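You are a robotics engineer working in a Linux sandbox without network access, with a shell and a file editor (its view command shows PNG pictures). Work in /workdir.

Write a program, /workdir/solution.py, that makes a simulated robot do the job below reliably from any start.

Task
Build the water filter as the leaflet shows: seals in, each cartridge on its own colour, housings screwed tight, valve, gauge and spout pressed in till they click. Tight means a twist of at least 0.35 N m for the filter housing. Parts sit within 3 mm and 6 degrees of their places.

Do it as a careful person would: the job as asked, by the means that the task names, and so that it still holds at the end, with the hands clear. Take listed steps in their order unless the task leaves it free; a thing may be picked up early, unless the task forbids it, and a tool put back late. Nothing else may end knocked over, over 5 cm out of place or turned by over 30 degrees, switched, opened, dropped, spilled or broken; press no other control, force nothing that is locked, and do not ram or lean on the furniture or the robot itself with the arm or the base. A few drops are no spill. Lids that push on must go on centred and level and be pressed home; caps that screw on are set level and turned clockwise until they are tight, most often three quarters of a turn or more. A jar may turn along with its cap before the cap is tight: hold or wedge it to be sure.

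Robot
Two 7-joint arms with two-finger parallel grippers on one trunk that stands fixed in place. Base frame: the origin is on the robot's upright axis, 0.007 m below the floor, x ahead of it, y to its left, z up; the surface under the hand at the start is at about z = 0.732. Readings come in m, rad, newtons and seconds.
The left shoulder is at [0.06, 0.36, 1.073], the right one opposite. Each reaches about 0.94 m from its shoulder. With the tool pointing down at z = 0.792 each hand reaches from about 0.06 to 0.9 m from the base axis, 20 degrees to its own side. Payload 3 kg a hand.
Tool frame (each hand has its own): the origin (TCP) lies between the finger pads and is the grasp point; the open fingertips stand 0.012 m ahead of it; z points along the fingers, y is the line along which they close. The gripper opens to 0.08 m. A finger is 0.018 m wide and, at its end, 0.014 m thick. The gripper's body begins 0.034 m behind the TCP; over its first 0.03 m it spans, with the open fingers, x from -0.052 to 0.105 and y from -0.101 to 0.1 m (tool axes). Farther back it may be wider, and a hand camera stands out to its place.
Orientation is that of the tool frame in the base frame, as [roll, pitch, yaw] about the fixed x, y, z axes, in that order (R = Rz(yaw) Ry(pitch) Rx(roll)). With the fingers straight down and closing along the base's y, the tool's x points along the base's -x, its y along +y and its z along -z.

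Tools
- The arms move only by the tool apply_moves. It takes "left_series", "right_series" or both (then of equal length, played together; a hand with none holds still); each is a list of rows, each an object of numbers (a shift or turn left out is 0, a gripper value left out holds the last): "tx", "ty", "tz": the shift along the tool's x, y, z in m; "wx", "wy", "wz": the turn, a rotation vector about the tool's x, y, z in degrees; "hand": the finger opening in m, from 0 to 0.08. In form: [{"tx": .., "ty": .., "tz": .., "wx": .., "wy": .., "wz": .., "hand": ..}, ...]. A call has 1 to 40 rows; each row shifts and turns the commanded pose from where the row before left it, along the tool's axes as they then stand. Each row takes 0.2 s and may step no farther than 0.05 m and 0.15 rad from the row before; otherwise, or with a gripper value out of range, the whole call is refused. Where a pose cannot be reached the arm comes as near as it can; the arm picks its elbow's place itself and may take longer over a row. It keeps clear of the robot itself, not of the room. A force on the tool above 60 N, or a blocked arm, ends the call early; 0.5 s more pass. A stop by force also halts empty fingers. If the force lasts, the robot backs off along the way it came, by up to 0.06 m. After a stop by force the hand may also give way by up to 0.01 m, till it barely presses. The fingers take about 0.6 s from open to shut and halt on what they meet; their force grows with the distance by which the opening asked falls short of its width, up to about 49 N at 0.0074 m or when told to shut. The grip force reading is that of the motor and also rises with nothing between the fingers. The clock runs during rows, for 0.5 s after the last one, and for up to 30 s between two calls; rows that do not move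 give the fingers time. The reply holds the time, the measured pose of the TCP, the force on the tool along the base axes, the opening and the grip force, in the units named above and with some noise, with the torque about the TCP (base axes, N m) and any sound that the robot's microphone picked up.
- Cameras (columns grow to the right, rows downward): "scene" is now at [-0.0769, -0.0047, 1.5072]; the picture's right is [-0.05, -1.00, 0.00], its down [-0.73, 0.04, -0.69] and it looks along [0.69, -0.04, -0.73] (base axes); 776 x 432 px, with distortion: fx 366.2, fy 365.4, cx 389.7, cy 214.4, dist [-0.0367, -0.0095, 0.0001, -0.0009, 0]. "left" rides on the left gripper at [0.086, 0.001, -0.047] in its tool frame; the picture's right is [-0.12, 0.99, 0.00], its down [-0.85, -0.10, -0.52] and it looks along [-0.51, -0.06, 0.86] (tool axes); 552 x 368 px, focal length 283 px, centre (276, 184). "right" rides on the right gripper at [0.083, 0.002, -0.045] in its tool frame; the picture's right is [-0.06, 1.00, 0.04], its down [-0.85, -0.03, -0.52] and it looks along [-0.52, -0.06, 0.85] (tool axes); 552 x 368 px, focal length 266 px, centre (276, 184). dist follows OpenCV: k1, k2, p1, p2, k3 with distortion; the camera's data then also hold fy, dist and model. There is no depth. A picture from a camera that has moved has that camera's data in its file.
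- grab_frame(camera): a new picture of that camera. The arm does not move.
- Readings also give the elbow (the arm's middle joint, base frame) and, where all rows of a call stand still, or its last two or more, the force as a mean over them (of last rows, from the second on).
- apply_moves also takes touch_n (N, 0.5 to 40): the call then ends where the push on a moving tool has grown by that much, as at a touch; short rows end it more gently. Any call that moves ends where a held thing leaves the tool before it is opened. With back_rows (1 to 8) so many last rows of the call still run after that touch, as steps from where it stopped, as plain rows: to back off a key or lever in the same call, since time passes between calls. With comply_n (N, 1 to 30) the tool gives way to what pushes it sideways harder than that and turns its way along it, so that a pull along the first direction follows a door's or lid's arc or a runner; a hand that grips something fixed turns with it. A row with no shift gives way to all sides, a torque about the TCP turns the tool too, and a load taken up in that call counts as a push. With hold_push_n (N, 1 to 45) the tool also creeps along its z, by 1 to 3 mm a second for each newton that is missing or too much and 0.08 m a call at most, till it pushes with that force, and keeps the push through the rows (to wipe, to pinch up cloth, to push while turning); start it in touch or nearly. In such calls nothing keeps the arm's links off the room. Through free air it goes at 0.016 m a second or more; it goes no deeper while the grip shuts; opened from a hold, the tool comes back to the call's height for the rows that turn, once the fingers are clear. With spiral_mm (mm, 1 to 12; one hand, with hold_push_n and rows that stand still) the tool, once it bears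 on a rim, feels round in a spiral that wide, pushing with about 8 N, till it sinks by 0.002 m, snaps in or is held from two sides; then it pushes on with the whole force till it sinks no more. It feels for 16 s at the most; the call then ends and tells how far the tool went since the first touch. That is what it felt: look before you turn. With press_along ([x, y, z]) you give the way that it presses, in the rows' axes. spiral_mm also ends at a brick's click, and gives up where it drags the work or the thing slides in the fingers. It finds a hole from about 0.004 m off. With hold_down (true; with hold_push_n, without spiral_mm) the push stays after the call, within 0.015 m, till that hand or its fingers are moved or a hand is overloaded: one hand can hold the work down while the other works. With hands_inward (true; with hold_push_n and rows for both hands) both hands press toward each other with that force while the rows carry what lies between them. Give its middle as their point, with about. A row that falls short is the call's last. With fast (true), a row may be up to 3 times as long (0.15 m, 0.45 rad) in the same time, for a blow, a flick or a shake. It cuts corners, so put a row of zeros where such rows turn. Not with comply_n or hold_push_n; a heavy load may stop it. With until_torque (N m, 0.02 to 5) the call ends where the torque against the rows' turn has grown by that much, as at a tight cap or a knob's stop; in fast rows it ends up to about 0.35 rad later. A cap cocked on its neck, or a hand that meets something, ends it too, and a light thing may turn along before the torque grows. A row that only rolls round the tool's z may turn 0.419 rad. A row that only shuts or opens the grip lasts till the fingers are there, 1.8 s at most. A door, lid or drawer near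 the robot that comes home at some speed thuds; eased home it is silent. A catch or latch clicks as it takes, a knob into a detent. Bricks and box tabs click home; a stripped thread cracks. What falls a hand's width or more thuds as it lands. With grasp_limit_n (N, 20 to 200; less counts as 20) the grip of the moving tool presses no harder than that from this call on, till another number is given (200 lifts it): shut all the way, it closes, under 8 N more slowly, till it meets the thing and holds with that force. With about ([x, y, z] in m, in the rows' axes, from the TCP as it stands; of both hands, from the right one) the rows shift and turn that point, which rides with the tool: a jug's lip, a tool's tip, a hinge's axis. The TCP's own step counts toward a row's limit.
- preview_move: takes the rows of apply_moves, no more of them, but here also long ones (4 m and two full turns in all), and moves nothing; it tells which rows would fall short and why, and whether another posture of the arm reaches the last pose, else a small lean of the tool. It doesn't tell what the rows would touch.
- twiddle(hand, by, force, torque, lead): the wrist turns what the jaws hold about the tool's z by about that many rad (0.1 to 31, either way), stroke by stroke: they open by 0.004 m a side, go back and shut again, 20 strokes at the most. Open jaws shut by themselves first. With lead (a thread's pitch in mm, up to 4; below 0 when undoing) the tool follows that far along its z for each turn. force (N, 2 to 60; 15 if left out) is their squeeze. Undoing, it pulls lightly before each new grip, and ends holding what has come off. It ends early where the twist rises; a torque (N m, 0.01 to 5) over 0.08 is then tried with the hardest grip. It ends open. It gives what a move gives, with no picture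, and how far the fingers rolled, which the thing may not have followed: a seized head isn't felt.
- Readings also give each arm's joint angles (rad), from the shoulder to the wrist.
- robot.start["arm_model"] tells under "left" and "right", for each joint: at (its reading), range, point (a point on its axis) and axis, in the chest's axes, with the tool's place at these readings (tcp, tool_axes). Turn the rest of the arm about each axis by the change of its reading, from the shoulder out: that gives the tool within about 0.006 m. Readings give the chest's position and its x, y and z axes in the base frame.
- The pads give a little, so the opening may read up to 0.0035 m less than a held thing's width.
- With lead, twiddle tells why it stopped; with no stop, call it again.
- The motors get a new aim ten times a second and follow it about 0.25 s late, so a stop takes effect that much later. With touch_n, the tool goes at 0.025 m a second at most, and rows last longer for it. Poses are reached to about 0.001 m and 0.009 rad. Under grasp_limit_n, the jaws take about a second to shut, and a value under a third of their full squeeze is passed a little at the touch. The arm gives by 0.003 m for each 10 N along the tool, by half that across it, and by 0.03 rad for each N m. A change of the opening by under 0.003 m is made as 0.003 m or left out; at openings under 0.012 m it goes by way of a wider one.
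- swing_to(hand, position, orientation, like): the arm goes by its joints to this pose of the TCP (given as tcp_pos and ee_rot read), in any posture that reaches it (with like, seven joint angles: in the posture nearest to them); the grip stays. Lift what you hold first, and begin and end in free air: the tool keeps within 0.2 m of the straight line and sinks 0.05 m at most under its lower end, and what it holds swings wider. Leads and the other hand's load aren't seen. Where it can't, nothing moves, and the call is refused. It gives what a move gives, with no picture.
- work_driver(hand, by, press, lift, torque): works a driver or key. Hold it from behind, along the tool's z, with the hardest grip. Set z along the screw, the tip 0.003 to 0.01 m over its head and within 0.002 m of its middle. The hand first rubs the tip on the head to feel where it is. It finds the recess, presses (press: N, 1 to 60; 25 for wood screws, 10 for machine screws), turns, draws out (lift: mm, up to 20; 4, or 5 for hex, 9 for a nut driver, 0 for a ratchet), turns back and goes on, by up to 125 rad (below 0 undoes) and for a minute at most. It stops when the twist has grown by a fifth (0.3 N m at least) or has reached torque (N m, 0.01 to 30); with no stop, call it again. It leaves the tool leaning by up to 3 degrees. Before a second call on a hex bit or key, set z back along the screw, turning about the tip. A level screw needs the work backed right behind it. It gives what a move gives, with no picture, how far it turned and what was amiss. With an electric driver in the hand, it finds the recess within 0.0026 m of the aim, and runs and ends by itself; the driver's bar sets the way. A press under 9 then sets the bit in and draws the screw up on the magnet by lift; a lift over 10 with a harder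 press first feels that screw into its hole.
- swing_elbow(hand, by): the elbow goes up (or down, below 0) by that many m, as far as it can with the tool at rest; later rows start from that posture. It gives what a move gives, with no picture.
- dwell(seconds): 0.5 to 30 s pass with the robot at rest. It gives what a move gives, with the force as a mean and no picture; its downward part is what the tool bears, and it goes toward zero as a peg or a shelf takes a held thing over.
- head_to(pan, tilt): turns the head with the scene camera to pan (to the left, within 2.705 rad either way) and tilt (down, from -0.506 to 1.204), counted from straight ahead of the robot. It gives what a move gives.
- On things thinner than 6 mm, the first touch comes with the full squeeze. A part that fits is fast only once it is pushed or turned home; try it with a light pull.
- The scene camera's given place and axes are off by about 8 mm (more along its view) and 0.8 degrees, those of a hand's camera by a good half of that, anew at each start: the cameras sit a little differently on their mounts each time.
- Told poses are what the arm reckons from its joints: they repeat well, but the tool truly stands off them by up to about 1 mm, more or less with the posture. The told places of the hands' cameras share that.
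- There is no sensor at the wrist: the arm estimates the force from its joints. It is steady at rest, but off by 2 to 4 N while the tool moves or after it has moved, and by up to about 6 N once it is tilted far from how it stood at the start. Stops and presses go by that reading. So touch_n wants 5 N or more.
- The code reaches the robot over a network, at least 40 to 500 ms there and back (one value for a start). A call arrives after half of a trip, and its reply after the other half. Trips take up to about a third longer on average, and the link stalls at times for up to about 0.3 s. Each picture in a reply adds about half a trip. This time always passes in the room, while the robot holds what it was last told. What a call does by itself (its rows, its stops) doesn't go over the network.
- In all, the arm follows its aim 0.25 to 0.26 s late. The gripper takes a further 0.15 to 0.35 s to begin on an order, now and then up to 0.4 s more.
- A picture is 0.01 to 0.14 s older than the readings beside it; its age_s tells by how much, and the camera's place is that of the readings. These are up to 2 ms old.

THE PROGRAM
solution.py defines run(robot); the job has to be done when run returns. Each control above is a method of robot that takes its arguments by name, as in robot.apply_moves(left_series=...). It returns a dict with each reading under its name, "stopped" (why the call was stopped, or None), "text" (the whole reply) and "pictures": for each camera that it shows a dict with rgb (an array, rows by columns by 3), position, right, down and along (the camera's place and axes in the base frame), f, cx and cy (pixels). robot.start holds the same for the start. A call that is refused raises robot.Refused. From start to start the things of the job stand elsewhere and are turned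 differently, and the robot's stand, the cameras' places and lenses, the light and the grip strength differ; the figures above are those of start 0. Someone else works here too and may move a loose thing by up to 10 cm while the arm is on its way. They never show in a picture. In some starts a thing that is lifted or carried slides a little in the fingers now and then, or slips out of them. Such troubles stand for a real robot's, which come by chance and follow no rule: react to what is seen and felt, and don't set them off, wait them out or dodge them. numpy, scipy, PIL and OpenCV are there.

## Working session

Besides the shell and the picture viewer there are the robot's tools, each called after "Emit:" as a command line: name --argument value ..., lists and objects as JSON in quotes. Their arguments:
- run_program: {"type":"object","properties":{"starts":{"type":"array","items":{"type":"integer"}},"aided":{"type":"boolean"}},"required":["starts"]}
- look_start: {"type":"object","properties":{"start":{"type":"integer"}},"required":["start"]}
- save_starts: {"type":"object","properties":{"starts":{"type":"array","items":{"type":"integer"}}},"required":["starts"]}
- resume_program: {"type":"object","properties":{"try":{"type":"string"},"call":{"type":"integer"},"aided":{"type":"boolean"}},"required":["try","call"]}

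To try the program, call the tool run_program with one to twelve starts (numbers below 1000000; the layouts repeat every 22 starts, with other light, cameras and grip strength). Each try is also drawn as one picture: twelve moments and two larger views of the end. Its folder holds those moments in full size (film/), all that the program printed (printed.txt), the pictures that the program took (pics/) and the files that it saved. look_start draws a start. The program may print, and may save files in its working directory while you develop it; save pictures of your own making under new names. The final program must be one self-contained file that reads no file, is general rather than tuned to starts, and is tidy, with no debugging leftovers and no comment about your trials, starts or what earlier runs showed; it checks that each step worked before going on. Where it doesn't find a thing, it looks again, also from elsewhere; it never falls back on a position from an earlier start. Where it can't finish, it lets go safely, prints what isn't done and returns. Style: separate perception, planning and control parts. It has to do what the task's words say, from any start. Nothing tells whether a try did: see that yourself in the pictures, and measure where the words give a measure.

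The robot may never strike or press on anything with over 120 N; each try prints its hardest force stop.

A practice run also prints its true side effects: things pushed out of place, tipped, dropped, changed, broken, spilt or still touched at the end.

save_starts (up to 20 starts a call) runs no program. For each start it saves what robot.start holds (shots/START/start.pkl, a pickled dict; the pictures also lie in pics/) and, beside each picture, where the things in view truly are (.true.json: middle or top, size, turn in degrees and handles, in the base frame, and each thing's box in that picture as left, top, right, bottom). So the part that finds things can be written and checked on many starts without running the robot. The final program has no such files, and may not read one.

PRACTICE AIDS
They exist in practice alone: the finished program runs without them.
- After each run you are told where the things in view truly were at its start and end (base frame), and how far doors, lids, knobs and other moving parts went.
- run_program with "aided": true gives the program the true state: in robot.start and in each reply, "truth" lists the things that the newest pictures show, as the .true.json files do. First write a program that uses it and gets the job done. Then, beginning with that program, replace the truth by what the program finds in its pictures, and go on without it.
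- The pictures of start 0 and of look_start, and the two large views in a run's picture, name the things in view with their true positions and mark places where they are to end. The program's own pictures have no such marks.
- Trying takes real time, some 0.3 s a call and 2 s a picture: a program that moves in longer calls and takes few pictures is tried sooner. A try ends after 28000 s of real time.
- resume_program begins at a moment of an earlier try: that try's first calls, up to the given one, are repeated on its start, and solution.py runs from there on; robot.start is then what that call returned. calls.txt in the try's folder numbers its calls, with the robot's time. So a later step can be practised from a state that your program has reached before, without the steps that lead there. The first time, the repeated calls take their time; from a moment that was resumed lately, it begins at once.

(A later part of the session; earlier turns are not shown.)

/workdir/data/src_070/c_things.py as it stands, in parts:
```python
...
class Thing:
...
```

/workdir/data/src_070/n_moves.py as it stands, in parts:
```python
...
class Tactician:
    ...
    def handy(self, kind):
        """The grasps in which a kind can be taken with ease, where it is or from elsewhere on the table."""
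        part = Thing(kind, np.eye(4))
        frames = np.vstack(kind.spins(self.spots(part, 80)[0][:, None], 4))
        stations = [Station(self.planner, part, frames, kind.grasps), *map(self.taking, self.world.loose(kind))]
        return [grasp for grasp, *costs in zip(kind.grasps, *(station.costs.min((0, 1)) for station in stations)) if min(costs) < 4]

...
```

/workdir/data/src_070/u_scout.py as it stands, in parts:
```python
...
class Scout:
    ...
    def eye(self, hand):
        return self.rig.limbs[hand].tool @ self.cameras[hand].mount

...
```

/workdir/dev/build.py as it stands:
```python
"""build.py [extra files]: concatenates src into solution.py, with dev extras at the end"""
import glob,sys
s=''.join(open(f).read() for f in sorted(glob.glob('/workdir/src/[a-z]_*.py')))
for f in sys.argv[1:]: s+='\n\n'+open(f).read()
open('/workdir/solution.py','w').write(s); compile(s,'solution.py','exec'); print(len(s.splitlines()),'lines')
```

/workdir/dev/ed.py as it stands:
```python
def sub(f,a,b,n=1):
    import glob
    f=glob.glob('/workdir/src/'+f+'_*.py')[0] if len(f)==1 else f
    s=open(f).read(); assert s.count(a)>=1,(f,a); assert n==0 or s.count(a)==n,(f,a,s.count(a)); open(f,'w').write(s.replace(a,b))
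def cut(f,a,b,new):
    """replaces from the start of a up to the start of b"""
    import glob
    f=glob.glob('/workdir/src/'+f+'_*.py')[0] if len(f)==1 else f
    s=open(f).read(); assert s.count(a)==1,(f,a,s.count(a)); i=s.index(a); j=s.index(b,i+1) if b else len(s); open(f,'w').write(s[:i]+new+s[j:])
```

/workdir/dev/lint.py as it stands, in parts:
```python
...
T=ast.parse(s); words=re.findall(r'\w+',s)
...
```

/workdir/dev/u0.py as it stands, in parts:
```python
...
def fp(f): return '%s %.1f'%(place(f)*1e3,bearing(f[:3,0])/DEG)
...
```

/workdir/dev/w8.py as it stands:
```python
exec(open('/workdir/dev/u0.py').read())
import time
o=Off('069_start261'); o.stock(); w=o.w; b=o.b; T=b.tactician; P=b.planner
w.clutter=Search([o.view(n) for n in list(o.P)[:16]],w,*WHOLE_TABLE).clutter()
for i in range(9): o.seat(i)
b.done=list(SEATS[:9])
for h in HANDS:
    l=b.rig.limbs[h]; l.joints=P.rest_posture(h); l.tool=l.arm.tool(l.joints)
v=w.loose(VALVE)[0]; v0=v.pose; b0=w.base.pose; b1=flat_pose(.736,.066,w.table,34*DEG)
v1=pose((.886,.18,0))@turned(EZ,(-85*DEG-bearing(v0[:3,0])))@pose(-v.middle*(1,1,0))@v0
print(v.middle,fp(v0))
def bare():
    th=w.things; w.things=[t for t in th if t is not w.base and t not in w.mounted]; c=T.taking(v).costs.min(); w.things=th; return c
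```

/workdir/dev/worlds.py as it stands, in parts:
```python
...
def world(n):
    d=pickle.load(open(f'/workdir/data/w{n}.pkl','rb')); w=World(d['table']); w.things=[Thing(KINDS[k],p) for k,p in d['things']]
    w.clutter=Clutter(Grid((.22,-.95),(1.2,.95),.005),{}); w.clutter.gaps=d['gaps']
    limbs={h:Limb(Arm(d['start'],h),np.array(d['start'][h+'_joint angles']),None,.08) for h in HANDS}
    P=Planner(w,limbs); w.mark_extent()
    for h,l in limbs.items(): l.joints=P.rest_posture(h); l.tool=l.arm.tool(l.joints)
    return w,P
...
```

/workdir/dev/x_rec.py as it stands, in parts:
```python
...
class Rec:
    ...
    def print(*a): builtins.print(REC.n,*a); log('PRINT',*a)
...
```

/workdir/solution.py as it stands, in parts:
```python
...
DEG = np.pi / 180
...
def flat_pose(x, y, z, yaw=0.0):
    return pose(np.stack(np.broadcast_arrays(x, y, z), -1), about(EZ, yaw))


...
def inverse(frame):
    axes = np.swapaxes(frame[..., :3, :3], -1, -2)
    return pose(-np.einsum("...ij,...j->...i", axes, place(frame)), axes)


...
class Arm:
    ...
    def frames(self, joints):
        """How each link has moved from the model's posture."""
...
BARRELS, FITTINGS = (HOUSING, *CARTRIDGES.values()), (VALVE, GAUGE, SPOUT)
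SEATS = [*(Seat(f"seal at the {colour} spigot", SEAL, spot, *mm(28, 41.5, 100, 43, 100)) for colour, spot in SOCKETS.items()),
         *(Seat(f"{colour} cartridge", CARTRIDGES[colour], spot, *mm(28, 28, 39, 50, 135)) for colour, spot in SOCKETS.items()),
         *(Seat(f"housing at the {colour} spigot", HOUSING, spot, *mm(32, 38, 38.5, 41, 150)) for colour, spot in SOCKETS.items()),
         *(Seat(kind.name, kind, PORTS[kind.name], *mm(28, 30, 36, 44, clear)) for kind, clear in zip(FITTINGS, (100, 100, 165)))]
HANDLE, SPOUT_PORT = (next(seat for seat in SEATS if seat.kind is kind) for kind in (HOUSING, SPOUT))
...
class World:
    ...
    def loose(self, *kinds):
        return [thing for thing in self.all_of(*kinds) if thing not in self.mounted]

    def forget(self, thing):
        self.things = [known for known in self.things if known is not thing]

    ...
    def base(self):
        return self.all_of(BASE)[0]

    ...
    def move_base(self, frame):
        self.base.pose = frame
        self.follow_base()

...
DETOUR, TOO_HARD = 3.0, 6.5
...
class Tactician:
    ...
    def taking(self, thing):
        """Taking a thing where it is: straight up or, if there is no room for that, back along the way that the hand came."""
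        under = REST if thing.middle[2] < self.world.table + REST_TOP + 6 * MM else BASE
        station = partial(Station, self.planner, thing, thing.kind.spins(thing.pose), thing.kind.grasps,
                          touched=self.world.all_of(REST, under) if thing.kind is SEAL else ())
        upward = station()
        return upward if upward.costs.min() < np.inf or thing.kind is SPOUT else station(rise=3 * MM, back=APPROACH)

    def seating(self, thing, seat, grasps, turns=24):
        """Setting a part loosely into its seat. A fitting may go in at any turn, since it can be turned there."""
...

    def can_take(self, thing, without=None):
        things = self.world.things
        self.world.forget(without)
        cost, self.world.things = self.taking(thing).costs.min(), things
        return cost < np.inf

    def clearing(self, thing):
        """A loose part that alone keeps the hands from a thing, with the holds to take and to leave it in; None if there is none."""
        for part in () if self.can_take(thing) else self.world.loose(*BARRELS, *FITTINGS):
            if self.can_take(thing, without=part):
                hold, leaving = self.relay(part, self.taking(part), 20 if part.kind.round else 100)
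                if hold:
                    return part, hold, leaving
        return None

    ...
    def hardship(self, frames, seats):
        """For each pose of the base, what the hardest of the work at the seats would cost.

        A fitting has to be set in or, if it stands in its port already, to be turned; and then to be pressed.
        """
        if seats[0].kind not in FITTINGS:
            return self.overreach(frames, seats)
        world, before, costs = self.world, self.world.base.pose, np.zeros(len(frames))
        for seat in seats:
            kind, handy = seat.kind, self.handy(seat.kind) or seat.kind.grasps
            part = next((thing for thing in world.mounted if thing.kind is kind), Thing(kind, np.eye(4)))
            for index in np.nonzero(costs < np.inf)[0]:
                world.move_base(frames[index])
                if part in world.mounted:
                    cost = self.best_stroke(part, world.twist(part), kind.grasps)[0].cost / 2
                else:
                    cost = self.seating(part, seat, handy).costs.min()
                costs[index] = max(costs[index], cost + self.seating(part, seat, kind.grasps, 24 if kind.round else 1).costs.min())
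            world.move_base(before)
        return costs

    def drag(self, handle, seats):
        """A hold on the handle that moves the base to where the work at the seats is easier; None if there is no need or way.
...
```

View /workdir/runs/073_start283/film.png

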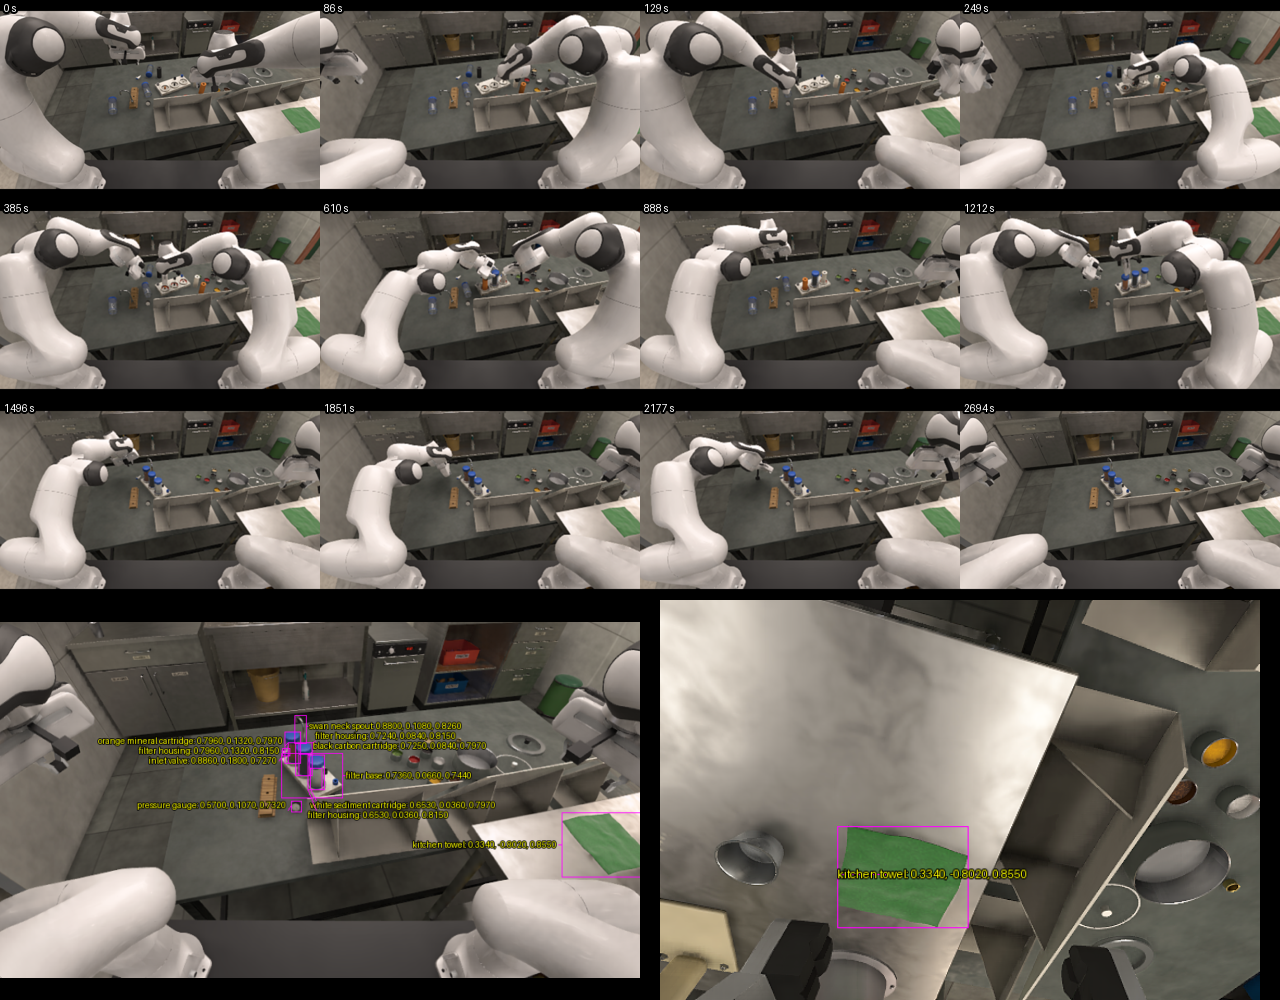

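```bash
cd /workdir && cat > /tmp/e4.py <<'E'
exec(open('/workdir/dev/ed.py').read())
sub('n','''    def can_take(self, thing, without=None):
        things = self.world.things
        self.world.forget(without)
''','''    def can_take(self, thing, without=()):
        things, self.world.things = self.world.things, [known for known in self.world.things if known not in without]
''')
sub('n','self.can_take(thing, without=part)','self.can_take(thing, without=[part])')
sub('n','''        A fitting has to be set in or, if it stands in its port already, to be turned; and then to be pressed.
''','''        A fitting has to be taken and set in or, if it stands in its port already, to be turned; and then to be pressed.
''')
sub('n','''            for index in np.nonzero(costs < np.inf)[0]:
                world.move_base(frames[index])
''','''            at_hand = [thing for thing in world.loose(kind) if self.can_take(thing, without=[world.base, *world.mounted])]
            for index in np.nonzero(costs < np.inf)[0]:
                world.move_base(frames[index])
''')
sub('n','''                    cost = self.seating(part, seat, handy).costs.min()
''','''                    cost = self.seating(part, seat, handy).costs.min() + TOO_HARD * (not all(map(self.can_take, at_hand)))
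''')
E
python /tmp/e4.py && python dev/build.py && python -c "import runpy; runpy.run_path('solution.py')" && python dev/lint.py | tail -1
cat > dev/w9.py <<'E'
exec(open('/workdir/dev/w8.py').read())
bp={'b0':b0,'b1':b1}[sys.argv[1]]; w.move_base(bp)
t0=time.time(); d=T.drag(b.parts[HANDLE],SEATS[9:]); print(sys.argv[1],' drag',time.time()-t0,d and d.cost,flush=True)
if d:
    w.move_base(d.tools[-2]@inverse(d.tools[1])@bp); print(' ->',fp(w.base.pose),[T.taking(t).costs.min() for t in w.loose(*FITTINGS)],flush=True)
E
(OMP_NUM_THREADS=1 timeout 240 python dev/w9.py b0  > /tmp/w2a.txt 2>&1 & OMP_NUM_THREADS=1 timeout 240 python dev/w9.py b1; wait); cat /tmp/w2a.txt
```

```text
3027 lines
[]
```

```bash
cd /workdir && top -bn1 | head -12; cat > dev/w10.py <<'E'
exec(open('/workdir/dev/w8.py').read())
w.move_base(b1)
for seat in SEATS[9:]:
    k=seat.kind; t0=time.time(); h=T.handy(k); t1=time.time(); p=Thing(k,np.eye(4)); c=T.seating(p,seat,h or k.grasps).costs.min(); t2=time.time(); c2=T.seating(p,seat,k.grasps,24 if k.round else 1).costs.min(); t3=time.time(); T.can_take(w.loose(k)[0])
    print(k.name,len(k.grasps),len(h),t1-t0,t2-t1,t3-t2,time.time()-t3,c,c2,flush=True)
E
cat > dev/w11.py <<'E'
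exec(open('/workdir/dev/w8.py').read())
def h2(fr,se):
    if len(fr)==1: return np.array([np.inf])
    for f in fr:
        w.move_base(f); print('   ',fp(f),[T.can_take(t) for t in w.loose(*FITTINGS)],flush=True)
    sys.exit()
T.hardship=h2
T.drag(b.parts[HANDLE],SEATS[9:])
E
(OMP_NUM_THREADS=1 timeout 40 python dev/w11.py  > /tmp/w2a.txt 2>&1 & OMP_NUM_THREADS=1 timeout 40 python dev/w10.py; wait); cat /tmp/w2a.txt
```

```text
top - 19:09:37 up 1 day, 12:02,  0 users,  load average: 0.59, 1.06, 0.98
Tasks: 79 total, 1 running, 78 sleep, 0 d-sleep, 0 stopped, 0 zombie
%Cpu(s):  2.4 us,  0.0 sy,  0.0 ni, 97.6 id,  0.0 wa,  0.0 hi,  0.0 si,  0.0 st 
MiB Mem :   3984.7 total,   3402.0 free,    396.5 used,    467.1 buff/cache     
MiB Swap:      0.0 total,      0.0 free,      0.0 used.   3588.2 avail Mem 

  PID USER      PR  NI    VIRT    RES    SHR S  %CPU  %MEM     TIME+ COMMAND
  738 root      20   0   19920  13904   5064 S   5.0   0.3  15:09.62 python3.13
    1 root      10 -10   68800  16024   9976 S   0.0   0.4   9:32.73 process_a+
    2 root      20   0       0      0      0 S   0.0   0.0   0:00.04 kthreadd
    3 root      20   0       0      0      0 S   0.0   0.0   0:00.00 pool_work+
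    4 root       0 -20       0      0      0 I   0.0   0.0   0:00.00 kworker/R+
[0.861 0.225 0.729] [878.535 204.07  729.012] -122.2
valve 360 56 7.282674312591553 0.7719879150390625 0.2344369888305664 0.17222213745117188 0.9443397187169715 0.5584342507176538
gauge 51 42 6.168777227401733 0.5155344009399414 0.5832226276397705 1.300459861755371 0.3657358850141931 0.3657358850141931
spout 307 99 5.213964939117432 0.7363078594207764 0.11292004585266113 0.13999009132385254 0.6988654685169495 0.6988654685169495
[0.861 0.225 0.729] [878.535 204.07  729.012] -122.2
    [ 736.584 -122.706  720.012] -61.9 [np.True_, np.True_, np.True_]
    [ 714.198 -117.709  720.012] -84.5 [np.True_, np.True_, np.True_]
    [727.984  30.43  720.012] -86.3 [np.True_, np.True_, np.True_]
    [714.474  13.307 720.012] -52.6 [np.True_, np.True_, np.True_]
    [753.977 -75.224 720.012] -71.4 [np.True_, np.True_, np.True_]
    [719.201 -65.348 720.012] -58.6 [np.True_, np.True_, np.True_]
    [ 725.07  -125.908  720.012] -63.2 [np.True_, np.True_, np.True_]
    [748.358 -82.197 720.012] -108.9 [np.True_, np.True_, np.True_]
    [723.504 -65.735 720.012] -77.9 [np.True_, np.True_, np.True_]
    [ 769.874 -143.202  720.012] -61.2 [np.True_, np.True_, np.True_]
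    [ 740.179 -103.131  720.012] -53.6 [np.True_, np.True_, np.True_]
    [ 761.195 -111.821  720.012] -94.7 [np.True_, np.True_, np.True_]
    [ 753.047 -109.495  720.012] -68.8 [np.True_, np.True_, np.True_]
    [736.049 -66.168 720.012] -75.7 [np.True_, np.True_, np.True_]
    [ 762.543 -136.326  720.012] -98.4 [np.True_, np.True_, np.True_]
    [728.443   2.443 720.012] -49.9 [np.True_, np.True_, np.True_]
    [ 767.518 -117.85   720.012] -65.0 [np.True_, np.True_, np.True_]
    [728.687 -22.817 720.012] -53.5 [np.True_, np.True_, np.True_]
    [753.98  -84.136 720.012] -34.9 [np.True_, np.True_, np.True_]
    [ 765.601 -125.908  720.012] -50.1 [np.True_, np.True_, np.True_]
```

```bash
cd /workdir && cat > dev/w9.py <<'E'
exec(open('/workdir/dev/w8.py').read())
w.move_base(b1); n=len(w.things)
if sys.argv[1]=='a':
    print(T.hardship(np.array([b1,flat_pose(.751,.037,w.table,42*DEG),flat_pose(.728,.03,w.table,-86*DEG)]),SEATS[9:]),n,len(w.things),flush=True)
else:
    print(T.clearing(v),n,len(w.things),flush=True)
    d=T.drag(b.parts[HANDLE],SEATS[9:10]); print(d and d.cost)
    if d:
        w.move_base(d.tools[-2]@inverse(d.tools[1])@b1); print(' ->',fp(w.base.pose),[T.taking(t).costs.min() for t in w.loose(*FITTINGS)],flush=True)
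E
(OMP_NUM_THREADS=1 timeout 90 python dev/w9.py a  > /tmp/w2a.txt 2>&1 & OMP_NUM_THREADS=1 timeout 90 python dev/w9.py b; wait); cat /tmp/w2a.txt; python dev/build.py && python -c "import runpy; runpy.run_path('solution.py')" && python dev/lint.py | tail -1; diff data/solution_070.py solution.py
```

```text
[0.861 0.225 0.729] [878.535 204.07  729.012] -122.2
None 17 17
2.414555605944326
 -> [771.608  54.482 720.012] 28.7 [np.float64(0.980330957590696), np.float64(1.0312243505514298), np.float64(0.310538601969856)]
[0.861 0.225 0.729] [878.535 204.07  729.012] -122.2
[8.003 4.733 5.66 ] 17 17
3027 lines
[]
1915,1917c1915,1916
<     def can_take(self, thing, without=None):
<         things = self.world.things
<         self.world.forget(without)
---
>     def can_take(self, thing, without=()):
>         things, self.world.things = self.world.things, [known for known in self.world.things if known not in without]
1924c1923
<             if self.can_take(thing, without=part):
---
>             if self.can_take(thing, without=[part]):
2015c2014
<         A fitting has to be set in or, if it stands in its port already, to be turned; and then to be pressed.
---
>         A fitting has to be taken and set in or, if it stands in its port already, to be turned; and then to be pressed.
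2022a2022
>             at_hand = [thing for thing in world.loose(kind) if self.can_take(thing, without=[world.base, *world.mounted])]
2028c2028
<                     cost = self.seating(part, seat, handy).costs.min()
---
>                     cost = self.seating(part, seat, handy).costs.min() + TOO_HARD * (not all(map(self.can_take, at_hand)))
```

```bash
cd /workdir && cp solution.py data/solution_074.py && cp -r src data/src_074
```

```text
(no output)
```

Emit:
run_program --starts '[305,267,268,276,284]'

```text
start 305: the program ran to its end; ended at 1373 s after 735 calls; force stops 0; side effects: none; picture: runs/074_start305/film.png
truly, at the start (base frame, m): filter base middle [0.758, -0.08, 0.744], turned 118.0 degrees; red seal middle [0.617, -0.175, 0.735], turned 22.0 degrees; white sediment cartridge middle [0.764, -0.267, 0.769], turned 164.0 degrees; red seal middle [0.602, -0.101, 0.735], turned 7.0 degrees; black carbon cartridge middle [0.878, 0.036, 0.769], turned 151.0 degrees; red seal middle [0.583, -0.01, 0.735], turned -153.0 degrees; orange mineral cartridge middle [0.68, -0.3, 0.769], turned -179.0 degrees; filter housing middle [0.688, 0.13, 0.747], turned 107.0 degrees; filter housing middle [0.927, 0.124, 0.747], turned -92.0 degrees; filter housing middle [0.527, 0.352, 0.747], turned 106.0 degrees; inlet valve middle [0.859, 0.223, 0.727], turned -122.0 degrees; pressure gauge middle [0.57, 0.107, 0.732], turned 18.0 degrees; swan neck spout middle [0.547, 0.245, 0.802], turned 95.0 degrees; leaflet middle [0.465, -0.153, 0.852], turned 99.0 degrees; seal rest middle [0.601, -0.096, 0.726], turned 103.0 degrees; fittings block middle [0.62, 0.22, 0.73], turned 95.0 degrees
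truly, at the end (base frame, m): filter base middle [0.75, -0.077, 0.744], turned -103.0 degrees; red seal middle [0.791, 0.002, 0.749], turned 57.0 degrees; white sediment cartridge middle [0.791, 0.002, 0.797], turned -50.0 degrees; red seal middle [0.771, -0.082, 0.749], turned -92.0 degrees; black carbon cartridge middle [0.772, -0.082, 0.797], turned -138.0 degrees; red seal middle [0.752, -0.166, 0.749], turned -44.0 degrees; orange mineral cartridge middle [0.752, -0.165, 0.797], turned -7.0 degrees; filter housing middle [0.752, -0.166, 0.815], turned 110.0 degrees; filter housing middle [0.772, -0.082, 0.815], turned 103.0 degrees; filter housing middle [0.792, 0.002, 0.815], turned -171.0 degrees; inlet valve middle [0.736, 0.052, 0.774], turned -104.0 degrees; pressure gauge middle [0.718, -0.025, 0.769], turned -103.0 degrees; swan neck spout middle [0.675, -0.206, 0.825], turned -103.0 degrees; kitchen towel middle [0.334, -0.802, 0.855], its own corners [[0.261, -0.908, 0.855], [0.435, -0.877, 0.855], [0.405, -0.702, 0.855], [0.231, -0.733, 0.855]], 100% lying open
The water filter is built.

start 267: the program ran to its end; ended at 1887 s after 909 calls; force stops 0; side effects: none; picture: runs/074_start267/film.png
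truly, at the start (base frame, m): filter base middle [0.525, -0.204, 0.757], turned 174.0 degrees; red seal middle [0.806, -0.085, 0.748], turned -17.0 degrees; white sediment cartridge middle [0.71, 0.026, 0.782], turned -141.0 degrees; red seal middle [0.78, -0.167, 0.748], turned -17.0 degrees; black carbon cartridge middle [0.85, -0.011, 0.782], turned 67.0 degrees; red seal middle [0.755, -0.249, 0.748], turned -17.0 degrees; orange mineral cartridge middle [0.607, -0.323, 0.782], turned -133.0 degrees; filter housing middle [0.64, -0.001, 0.796], turned 147.0 degrees; filter housing middle [0.797, -0.525, 0.76], turned -29.0 degrees; filter housing middle [0.725, -0.386, 0.76], turned -130.0 degrees; inlet valve middle [0.611, -0.56, 0.74], turned -92.0 degrees; pressure gauge middle [0.458, -0.363, 0.745], turned -2.0 degrees; swan neck spout middle [0.694, -0.532, 0.815], turned -113.0 degrees; fittings block middle [0.641, -0.477, 0.743], turned -113.0 degrees; cardamom cup middle [0.708, 0.108, 0.749], turned -34.0 degrees; seal rest middle [0.78, -0.167, 0.739], turned -107.0 degrees
truly, at the end (base frame, m): filter base middle [0.525, -0.206, 0.757], turned 173.0 degrees; red seal middle [0.437, -0.218, 0.762], turned 163.0 degrees; white sediment cartridge middle [0.608, -0.238, 0.81], turned -118.0 degrees; red seal middle [0.523, -0.228, 0.762], turned 116.0 degrees; black carbon cartridge middle [0.522, -0.229, 0.81], turned -118.0 degrees; red seal middle [0.607, -0.237, 0.762], turned -58.0 degrees; orange mineral cartridge middle [0.437, -0.218, 0.81], turned -10.0 degrees; filter housing middle [0.437, -0.218, 0.828], turned 106.0 degrees; filter housing middle [0.522, -0.228, 0.828], turned -163.0 degrees; filter housing middle [0.608, -0.238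, 0.828], turned -136.0 degrees; inlet valve middle [0.652, -0.177, 0.786], turned 173.0 degrees; pressure gauge middle [0.573, -0.167, 0.782], turned 173.0 degrees; swan neck spout middle [0.388, -0.145, 0.838], turned 172.0 degrees
seal at the orange spigot: the seal slipped out of the fingers
seal at the orange spigot: the seal slipped out of the fingers
black cartridge: the black cartridge slipped out of the fingers
orange cartridge: the orange cartridge slipped out of the fingers
The water filter is built.

start 268: the program ran to its end; ended at 1556 s after 781 calls; force stops 0; side effects: none; picture: runs/074_start268/film.png
truly, at the start (base frame, m): filter base middle [0.664, -0.159, 0.756], turned -89.0 degrees; red seal middle [0.827, -0.073, 0.747], turned -168.0 degrees; white sediment cartridge middle [0.817, 0.044, 0.781], turned 112.0 degrees; red seal middle [0.815, -0.159, 0.747], turned -1.0 degrees; black carbon cartridge middle [0.721, 0.055, 0.781], turned 33.0 degrees; red seal middle [0.811, -0.243, 0.747], turned 10.0 degrees; orange mineral cartridge middle [0.542, -0.037, 0.781], turned 24.0 degrees; filter housing middle [0.463, -0.413, 0.76], turned -4.0 degrees; filter housing middle [0.762, -0.369, 0.76], turned -107.0 degrees; filter housing middle [0.571, -0.337, 0.76], turned 44.0 degrees; inlet valve middle [0.688, -0.45, 0.739], turned -98.0 degrees; pressure gauge middle [0.519, -0.527, 0.744], turned -32.0 degrees; swan neck spout middle [0.778, -0.575, 0.814], turned -103.0 degrees; fittings block middle [0.717, -0.529, 0.742], turned -103.0 degrees; cardamom cup middle [0.699, 0.193, 0.748], turned 38.0 degrees
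truly, at the end (base frame, m): filter base middle [0.663, -0.155, 0.756], turned -88.0 degrees; red seal middle [0.685, -0.154, 0.761], turned -42.0 degrees; white sediment cartridge middle [0.682, -0.067, 0.809], turned -13.0 degrees; black carbon cartridge middle [0.686, -0.154, 0.809], turned 19.0 degrees; orange mineral cartridge middle [0.689, -0.239, 0.809], turned -10.0 degrees; filter housing middle [0.682, -0.068, 0.827], turned 31.0 degrees; filter housing middle [0.685, -0.154, 0.827], turned 153.0 degrees; filter housing middle [0.688, -0.24, 0.827], turned -139.0 degrees; inlet valve middle [0.615, -0.034, 0.786], turned -88.0 degrees; pressure gauge middle [0.618, -0.114, 0.781], turned -88.0 degrees; swan neck spout middle [0.624, -0.299, 0.837], turned -89.0 degrees
white cartridge: the white cartridge slipped out of the fingers
The water filter is built.

start 276: the program ran to its end; ended at 1643 s after 754 calls; force stops 0; side effects: none; picture: runs/074_start276/film.png
truly, at the start (base frame, m): filter base middle [0.449, -0.042, 0.759], turned -93.0 degrees; red seal middle [0.801, 0.113, 0.75], turned -12.0 degrees; white sediment cartridge middle [0.604, 0.183, 0.784], turned -81.0 degrees; red seal middle [0.762, 0.03, 0.75], turned -13.0 degrees; black carbon cartridge middle [0.771, -0.267, 0.784], turned -88.0 degrees; red seal middle [0.725, -0.038, 0.75], turned 144.0 degrees; orange mineral cartridge middle [0.67, 0.09, 0.784], turned 166.0 degrees; filter housing middle [0.49, -0.325, 0.762], turned -129.0 degrees; filter housing middle [0.672, -0.233, 0.762], turned -170.0 degrees; filter housing middle [0.718, 0.19, 0.798], turned -176.0 degrees; inlet valve middle [0.657, -0.092, 0.741], turned -97.0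 degrees; pressure gauge middle [0.567, -0.271, 0.751], turned -61.0 degrees; swan neck spout middle [0.735, -0.445, 0.816], turned -90.0 degrees; cardamom cup middle [0.574, 0.275, 0.751], turned 44.0 degrees; fittings block middle [0.665, -0.414, 0.745], turned -90.0 degrees; chilli cup middle [0.733, 0.275, 0.751], turned -10.0 degrees
truly, at the end (base frame, m): filter base middle [0.446, -0.04, 0.759], turned -91.0 degrees; red seal middle [0.466, -0.126, 0.764], turned 135.0 degrees; white sediment cartridge middle [0.47, 0.046, 0.812], turned -97.0 degrees; red seal middle [0.47, 0.046, 0.764], turned 114.0 degrees; black carbon cartridge middle [0.468, -0.04, 0.812], turned -60.0 degrees; red seal middle [0.468, -0.04, 0.764], turned 50.0 degrees; orange mineral cartridge middle [0.466, -0.127, 0.812], turned 135.0 degrees; filter housing middle [0.468, -0.04, 0.83], turned -57.0 degrees; filter housing middle [0.47, 0.046, 0.83], turned -83.0 degrees; filter housing middle [0.466, -0.126, 0.83], turned 136.0 degrees; inlet valve middle [0.405, 0.084, 0.788], turned -92.0 degrees; pressure gauge middle [0.403, 0.004, 0.784], turned -91.0 degrees; swan neck spout middle [0.399, -0.181, 0.84], turned -92.0 degrees
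The water filter is built.

start 284: the program ran to its end; ended at 2243 s after 1062 calls; force stops 0; side effects: none; picture: runs/074_start284/film.png
truly, at the start (base frame, m): filter base middle [0.878, -0.162, 0.749], turned -77.0 degrees; red seal middle [0.545, -0.316, 0.74], turned 177.0 degrees; white sediment cartridge middle [0.521, -0.41, 0.774], turned 55.0 degrees; red seal middle [0.54, -0.234, 0.74], turned 15.0 degrees; black carbon cartridge middle [0.637, -0.295, 0.774], turned -179.0 degrees; red seal middle [0.529, -0.151, 0.74], turned -167.0 degrees; orange mineral cartridge middle [0.702, -0.17, 0.774], turned 78.0 degrees; filter housing middle [0.753, 0.065, 0.752], turned 174.0 degrees; filter housing middle [0.632, -0.068, 0.752], turned 39.0 degrees; filter housing middle [0.383, 0.087, 0.752], turned -117.0 degrees; inlet valve middle [0.485, -0.039, 0.732], turned -53.0 degrees; pressure gauge middle [0.674, 0.193, 0.737], turned -111.0 degrees; swan neck spout middle [0.497, 0.077, 0.807], turned 110.0 degrees; leaflet middle [0.344, -0.228, 0.857], turned 95.0 degrees; fittings block middle [0.574, 0.072, 0.735], turned 110.0 degrees; seal rest middle [0.537, -0.232, 0.731], turned 94.0 degrees
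truly, at the end (base frame, m): filter base middle [0.791, -0.317, 0.749], turned -90.0 degrees; white sediment cartridge middle [0.813, -0.23, 0.802], turned 82.0 degrees; black carbon cartridge middle [0.813, -0.317, 0.802], turned 145.0 degrees; orange mineral cartridge middle [0.813, -0.403, 0.802], turned 59.0 degrees; filter housing middle [0.813, -0.231, 0.82], turned 9.0 degrees; filter housing middle [0.813, -0.403, 0.82], turned 83.0 degrees; filter housing middle [0.813, -0.317, 0.82], turned 94.0 degrees; inlet valve middle [0.747, -0.194, 0.779], turned -91.0 degrees; pressure gauge middle [0.747, -0.274, 0.774], turned -90.0 degrees; swan neck spout middle [0.748, -0.46, 0.83], turned -90.0 degrees
black cartridge: the black cartridge slipped out of the fingers
black cartridge: no black cartridge can be taken as it lies
white cartridge: the white cartridge slipped out of the fingers
white cartridge: no white cartridge can be taken as it lies
white cartridge: no white cartridge can be taken as it lies
housing at the white spigot: the housing is not where it was
housing at the orange spigot: the housing slipped out of the fingers
The water filter is built.
```

View /workdir/runs/074_start284/film.png

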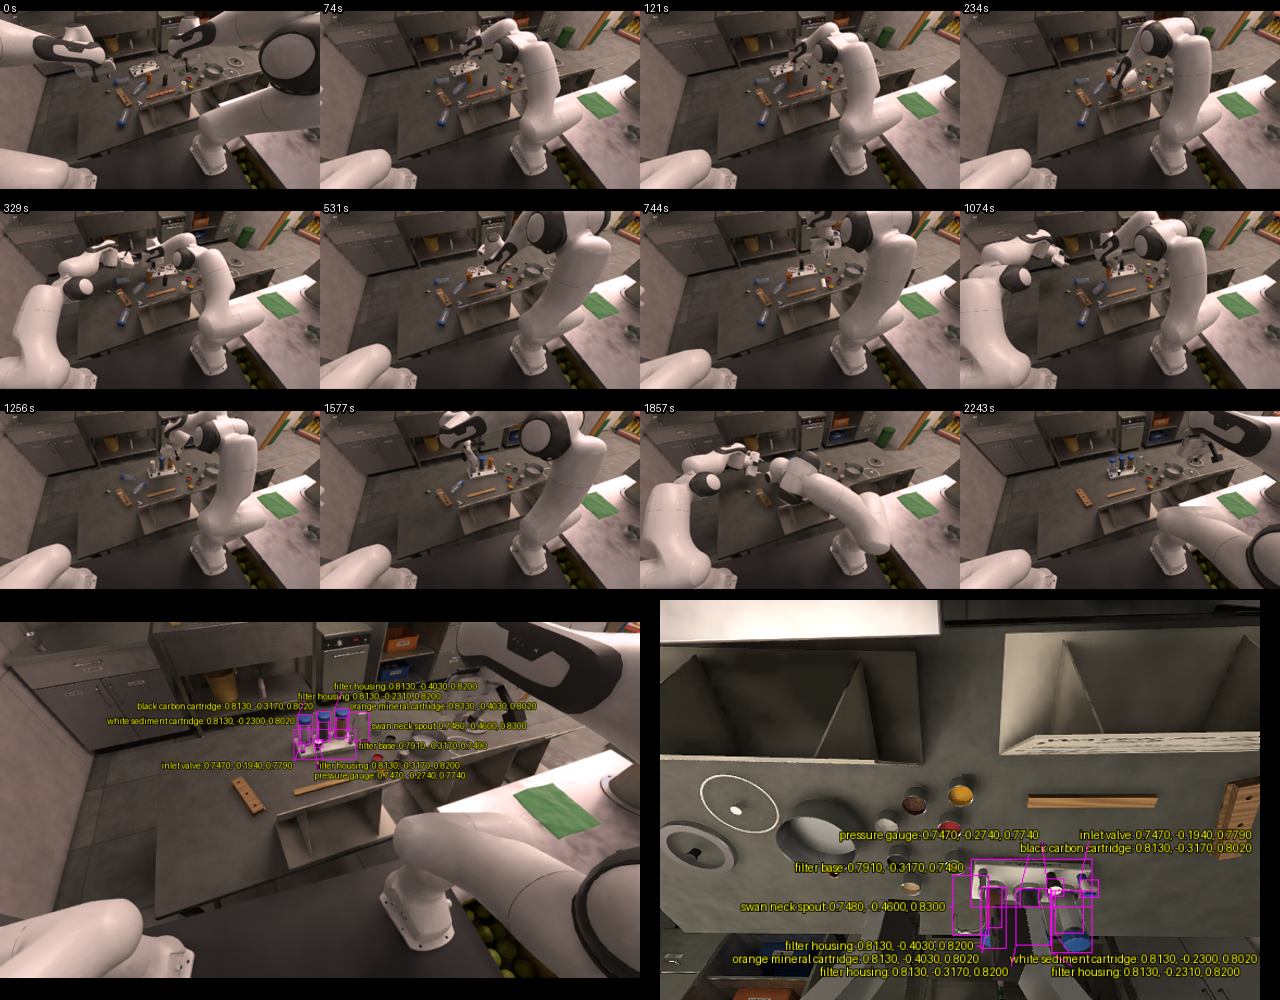

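```bash
cd /workdir && cmp solution.py runs/074_start284/solution.py && echo same && python dev/lint.py | tail -1; head -30 solution.py; grep -nE "open\(|truth|pickle|imwrite|np\.save|np\.load|TODO|debug" solution.py; grep -n "print(" solution.py; grep -nE "^\s*#" solution.py | grep -v "=====" | head -40
```

```text
same
[]
"""Builds the water filter: seals, cartridges, housings, then valve, gauge and spout.

The file has five parts: geometry, models, perception, planning and control.
Lengths are in metres and angles in radians. A pose is a 4 x 4 matrix; most helpers also take stacks of them.
"""
import copy
import heapq
import itertools
import warnings
from dataclasses import dataclass, field, replace
from functools import cache, cached_property, partial

import cv2
import numpy as np
from scipy import ndimage
from scipy.spatial import Delaunay
from scipy.spatial.transform import Rotation

# ======================================================================================
# Geometry
# ======================================================================================

EX, EY, EZ = np.eye(3)
MM = 0.001
DEG = np.pi / 180
HANDS = ("left", "right")


def mm(*values):
    return np.array(values, float) * MM
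2995:                print(f"{seat.name}: {failure}")
3004:                print(f"looking round: {failure}")
3025:            print(f"Stopped: {failure}.")
3027:    print(f"Not done: {', '.join(undone)}." if undone else "The water filter is built.")
20:# Geometry
336:# Models: the robot
346:# In the tool's frame; the finger's y counts outward from the face of its pad.
463:# Models: the things
468:# Red, green and blue as multiples of the table's.
854:# Perception
1531:# Planning
1673:    # ---- ways between postures
1728:    # ---- places to look from
2088:# Control
2618:# With a pad flat on the end of its outlet, the valve cannot roll between the fingers.
```

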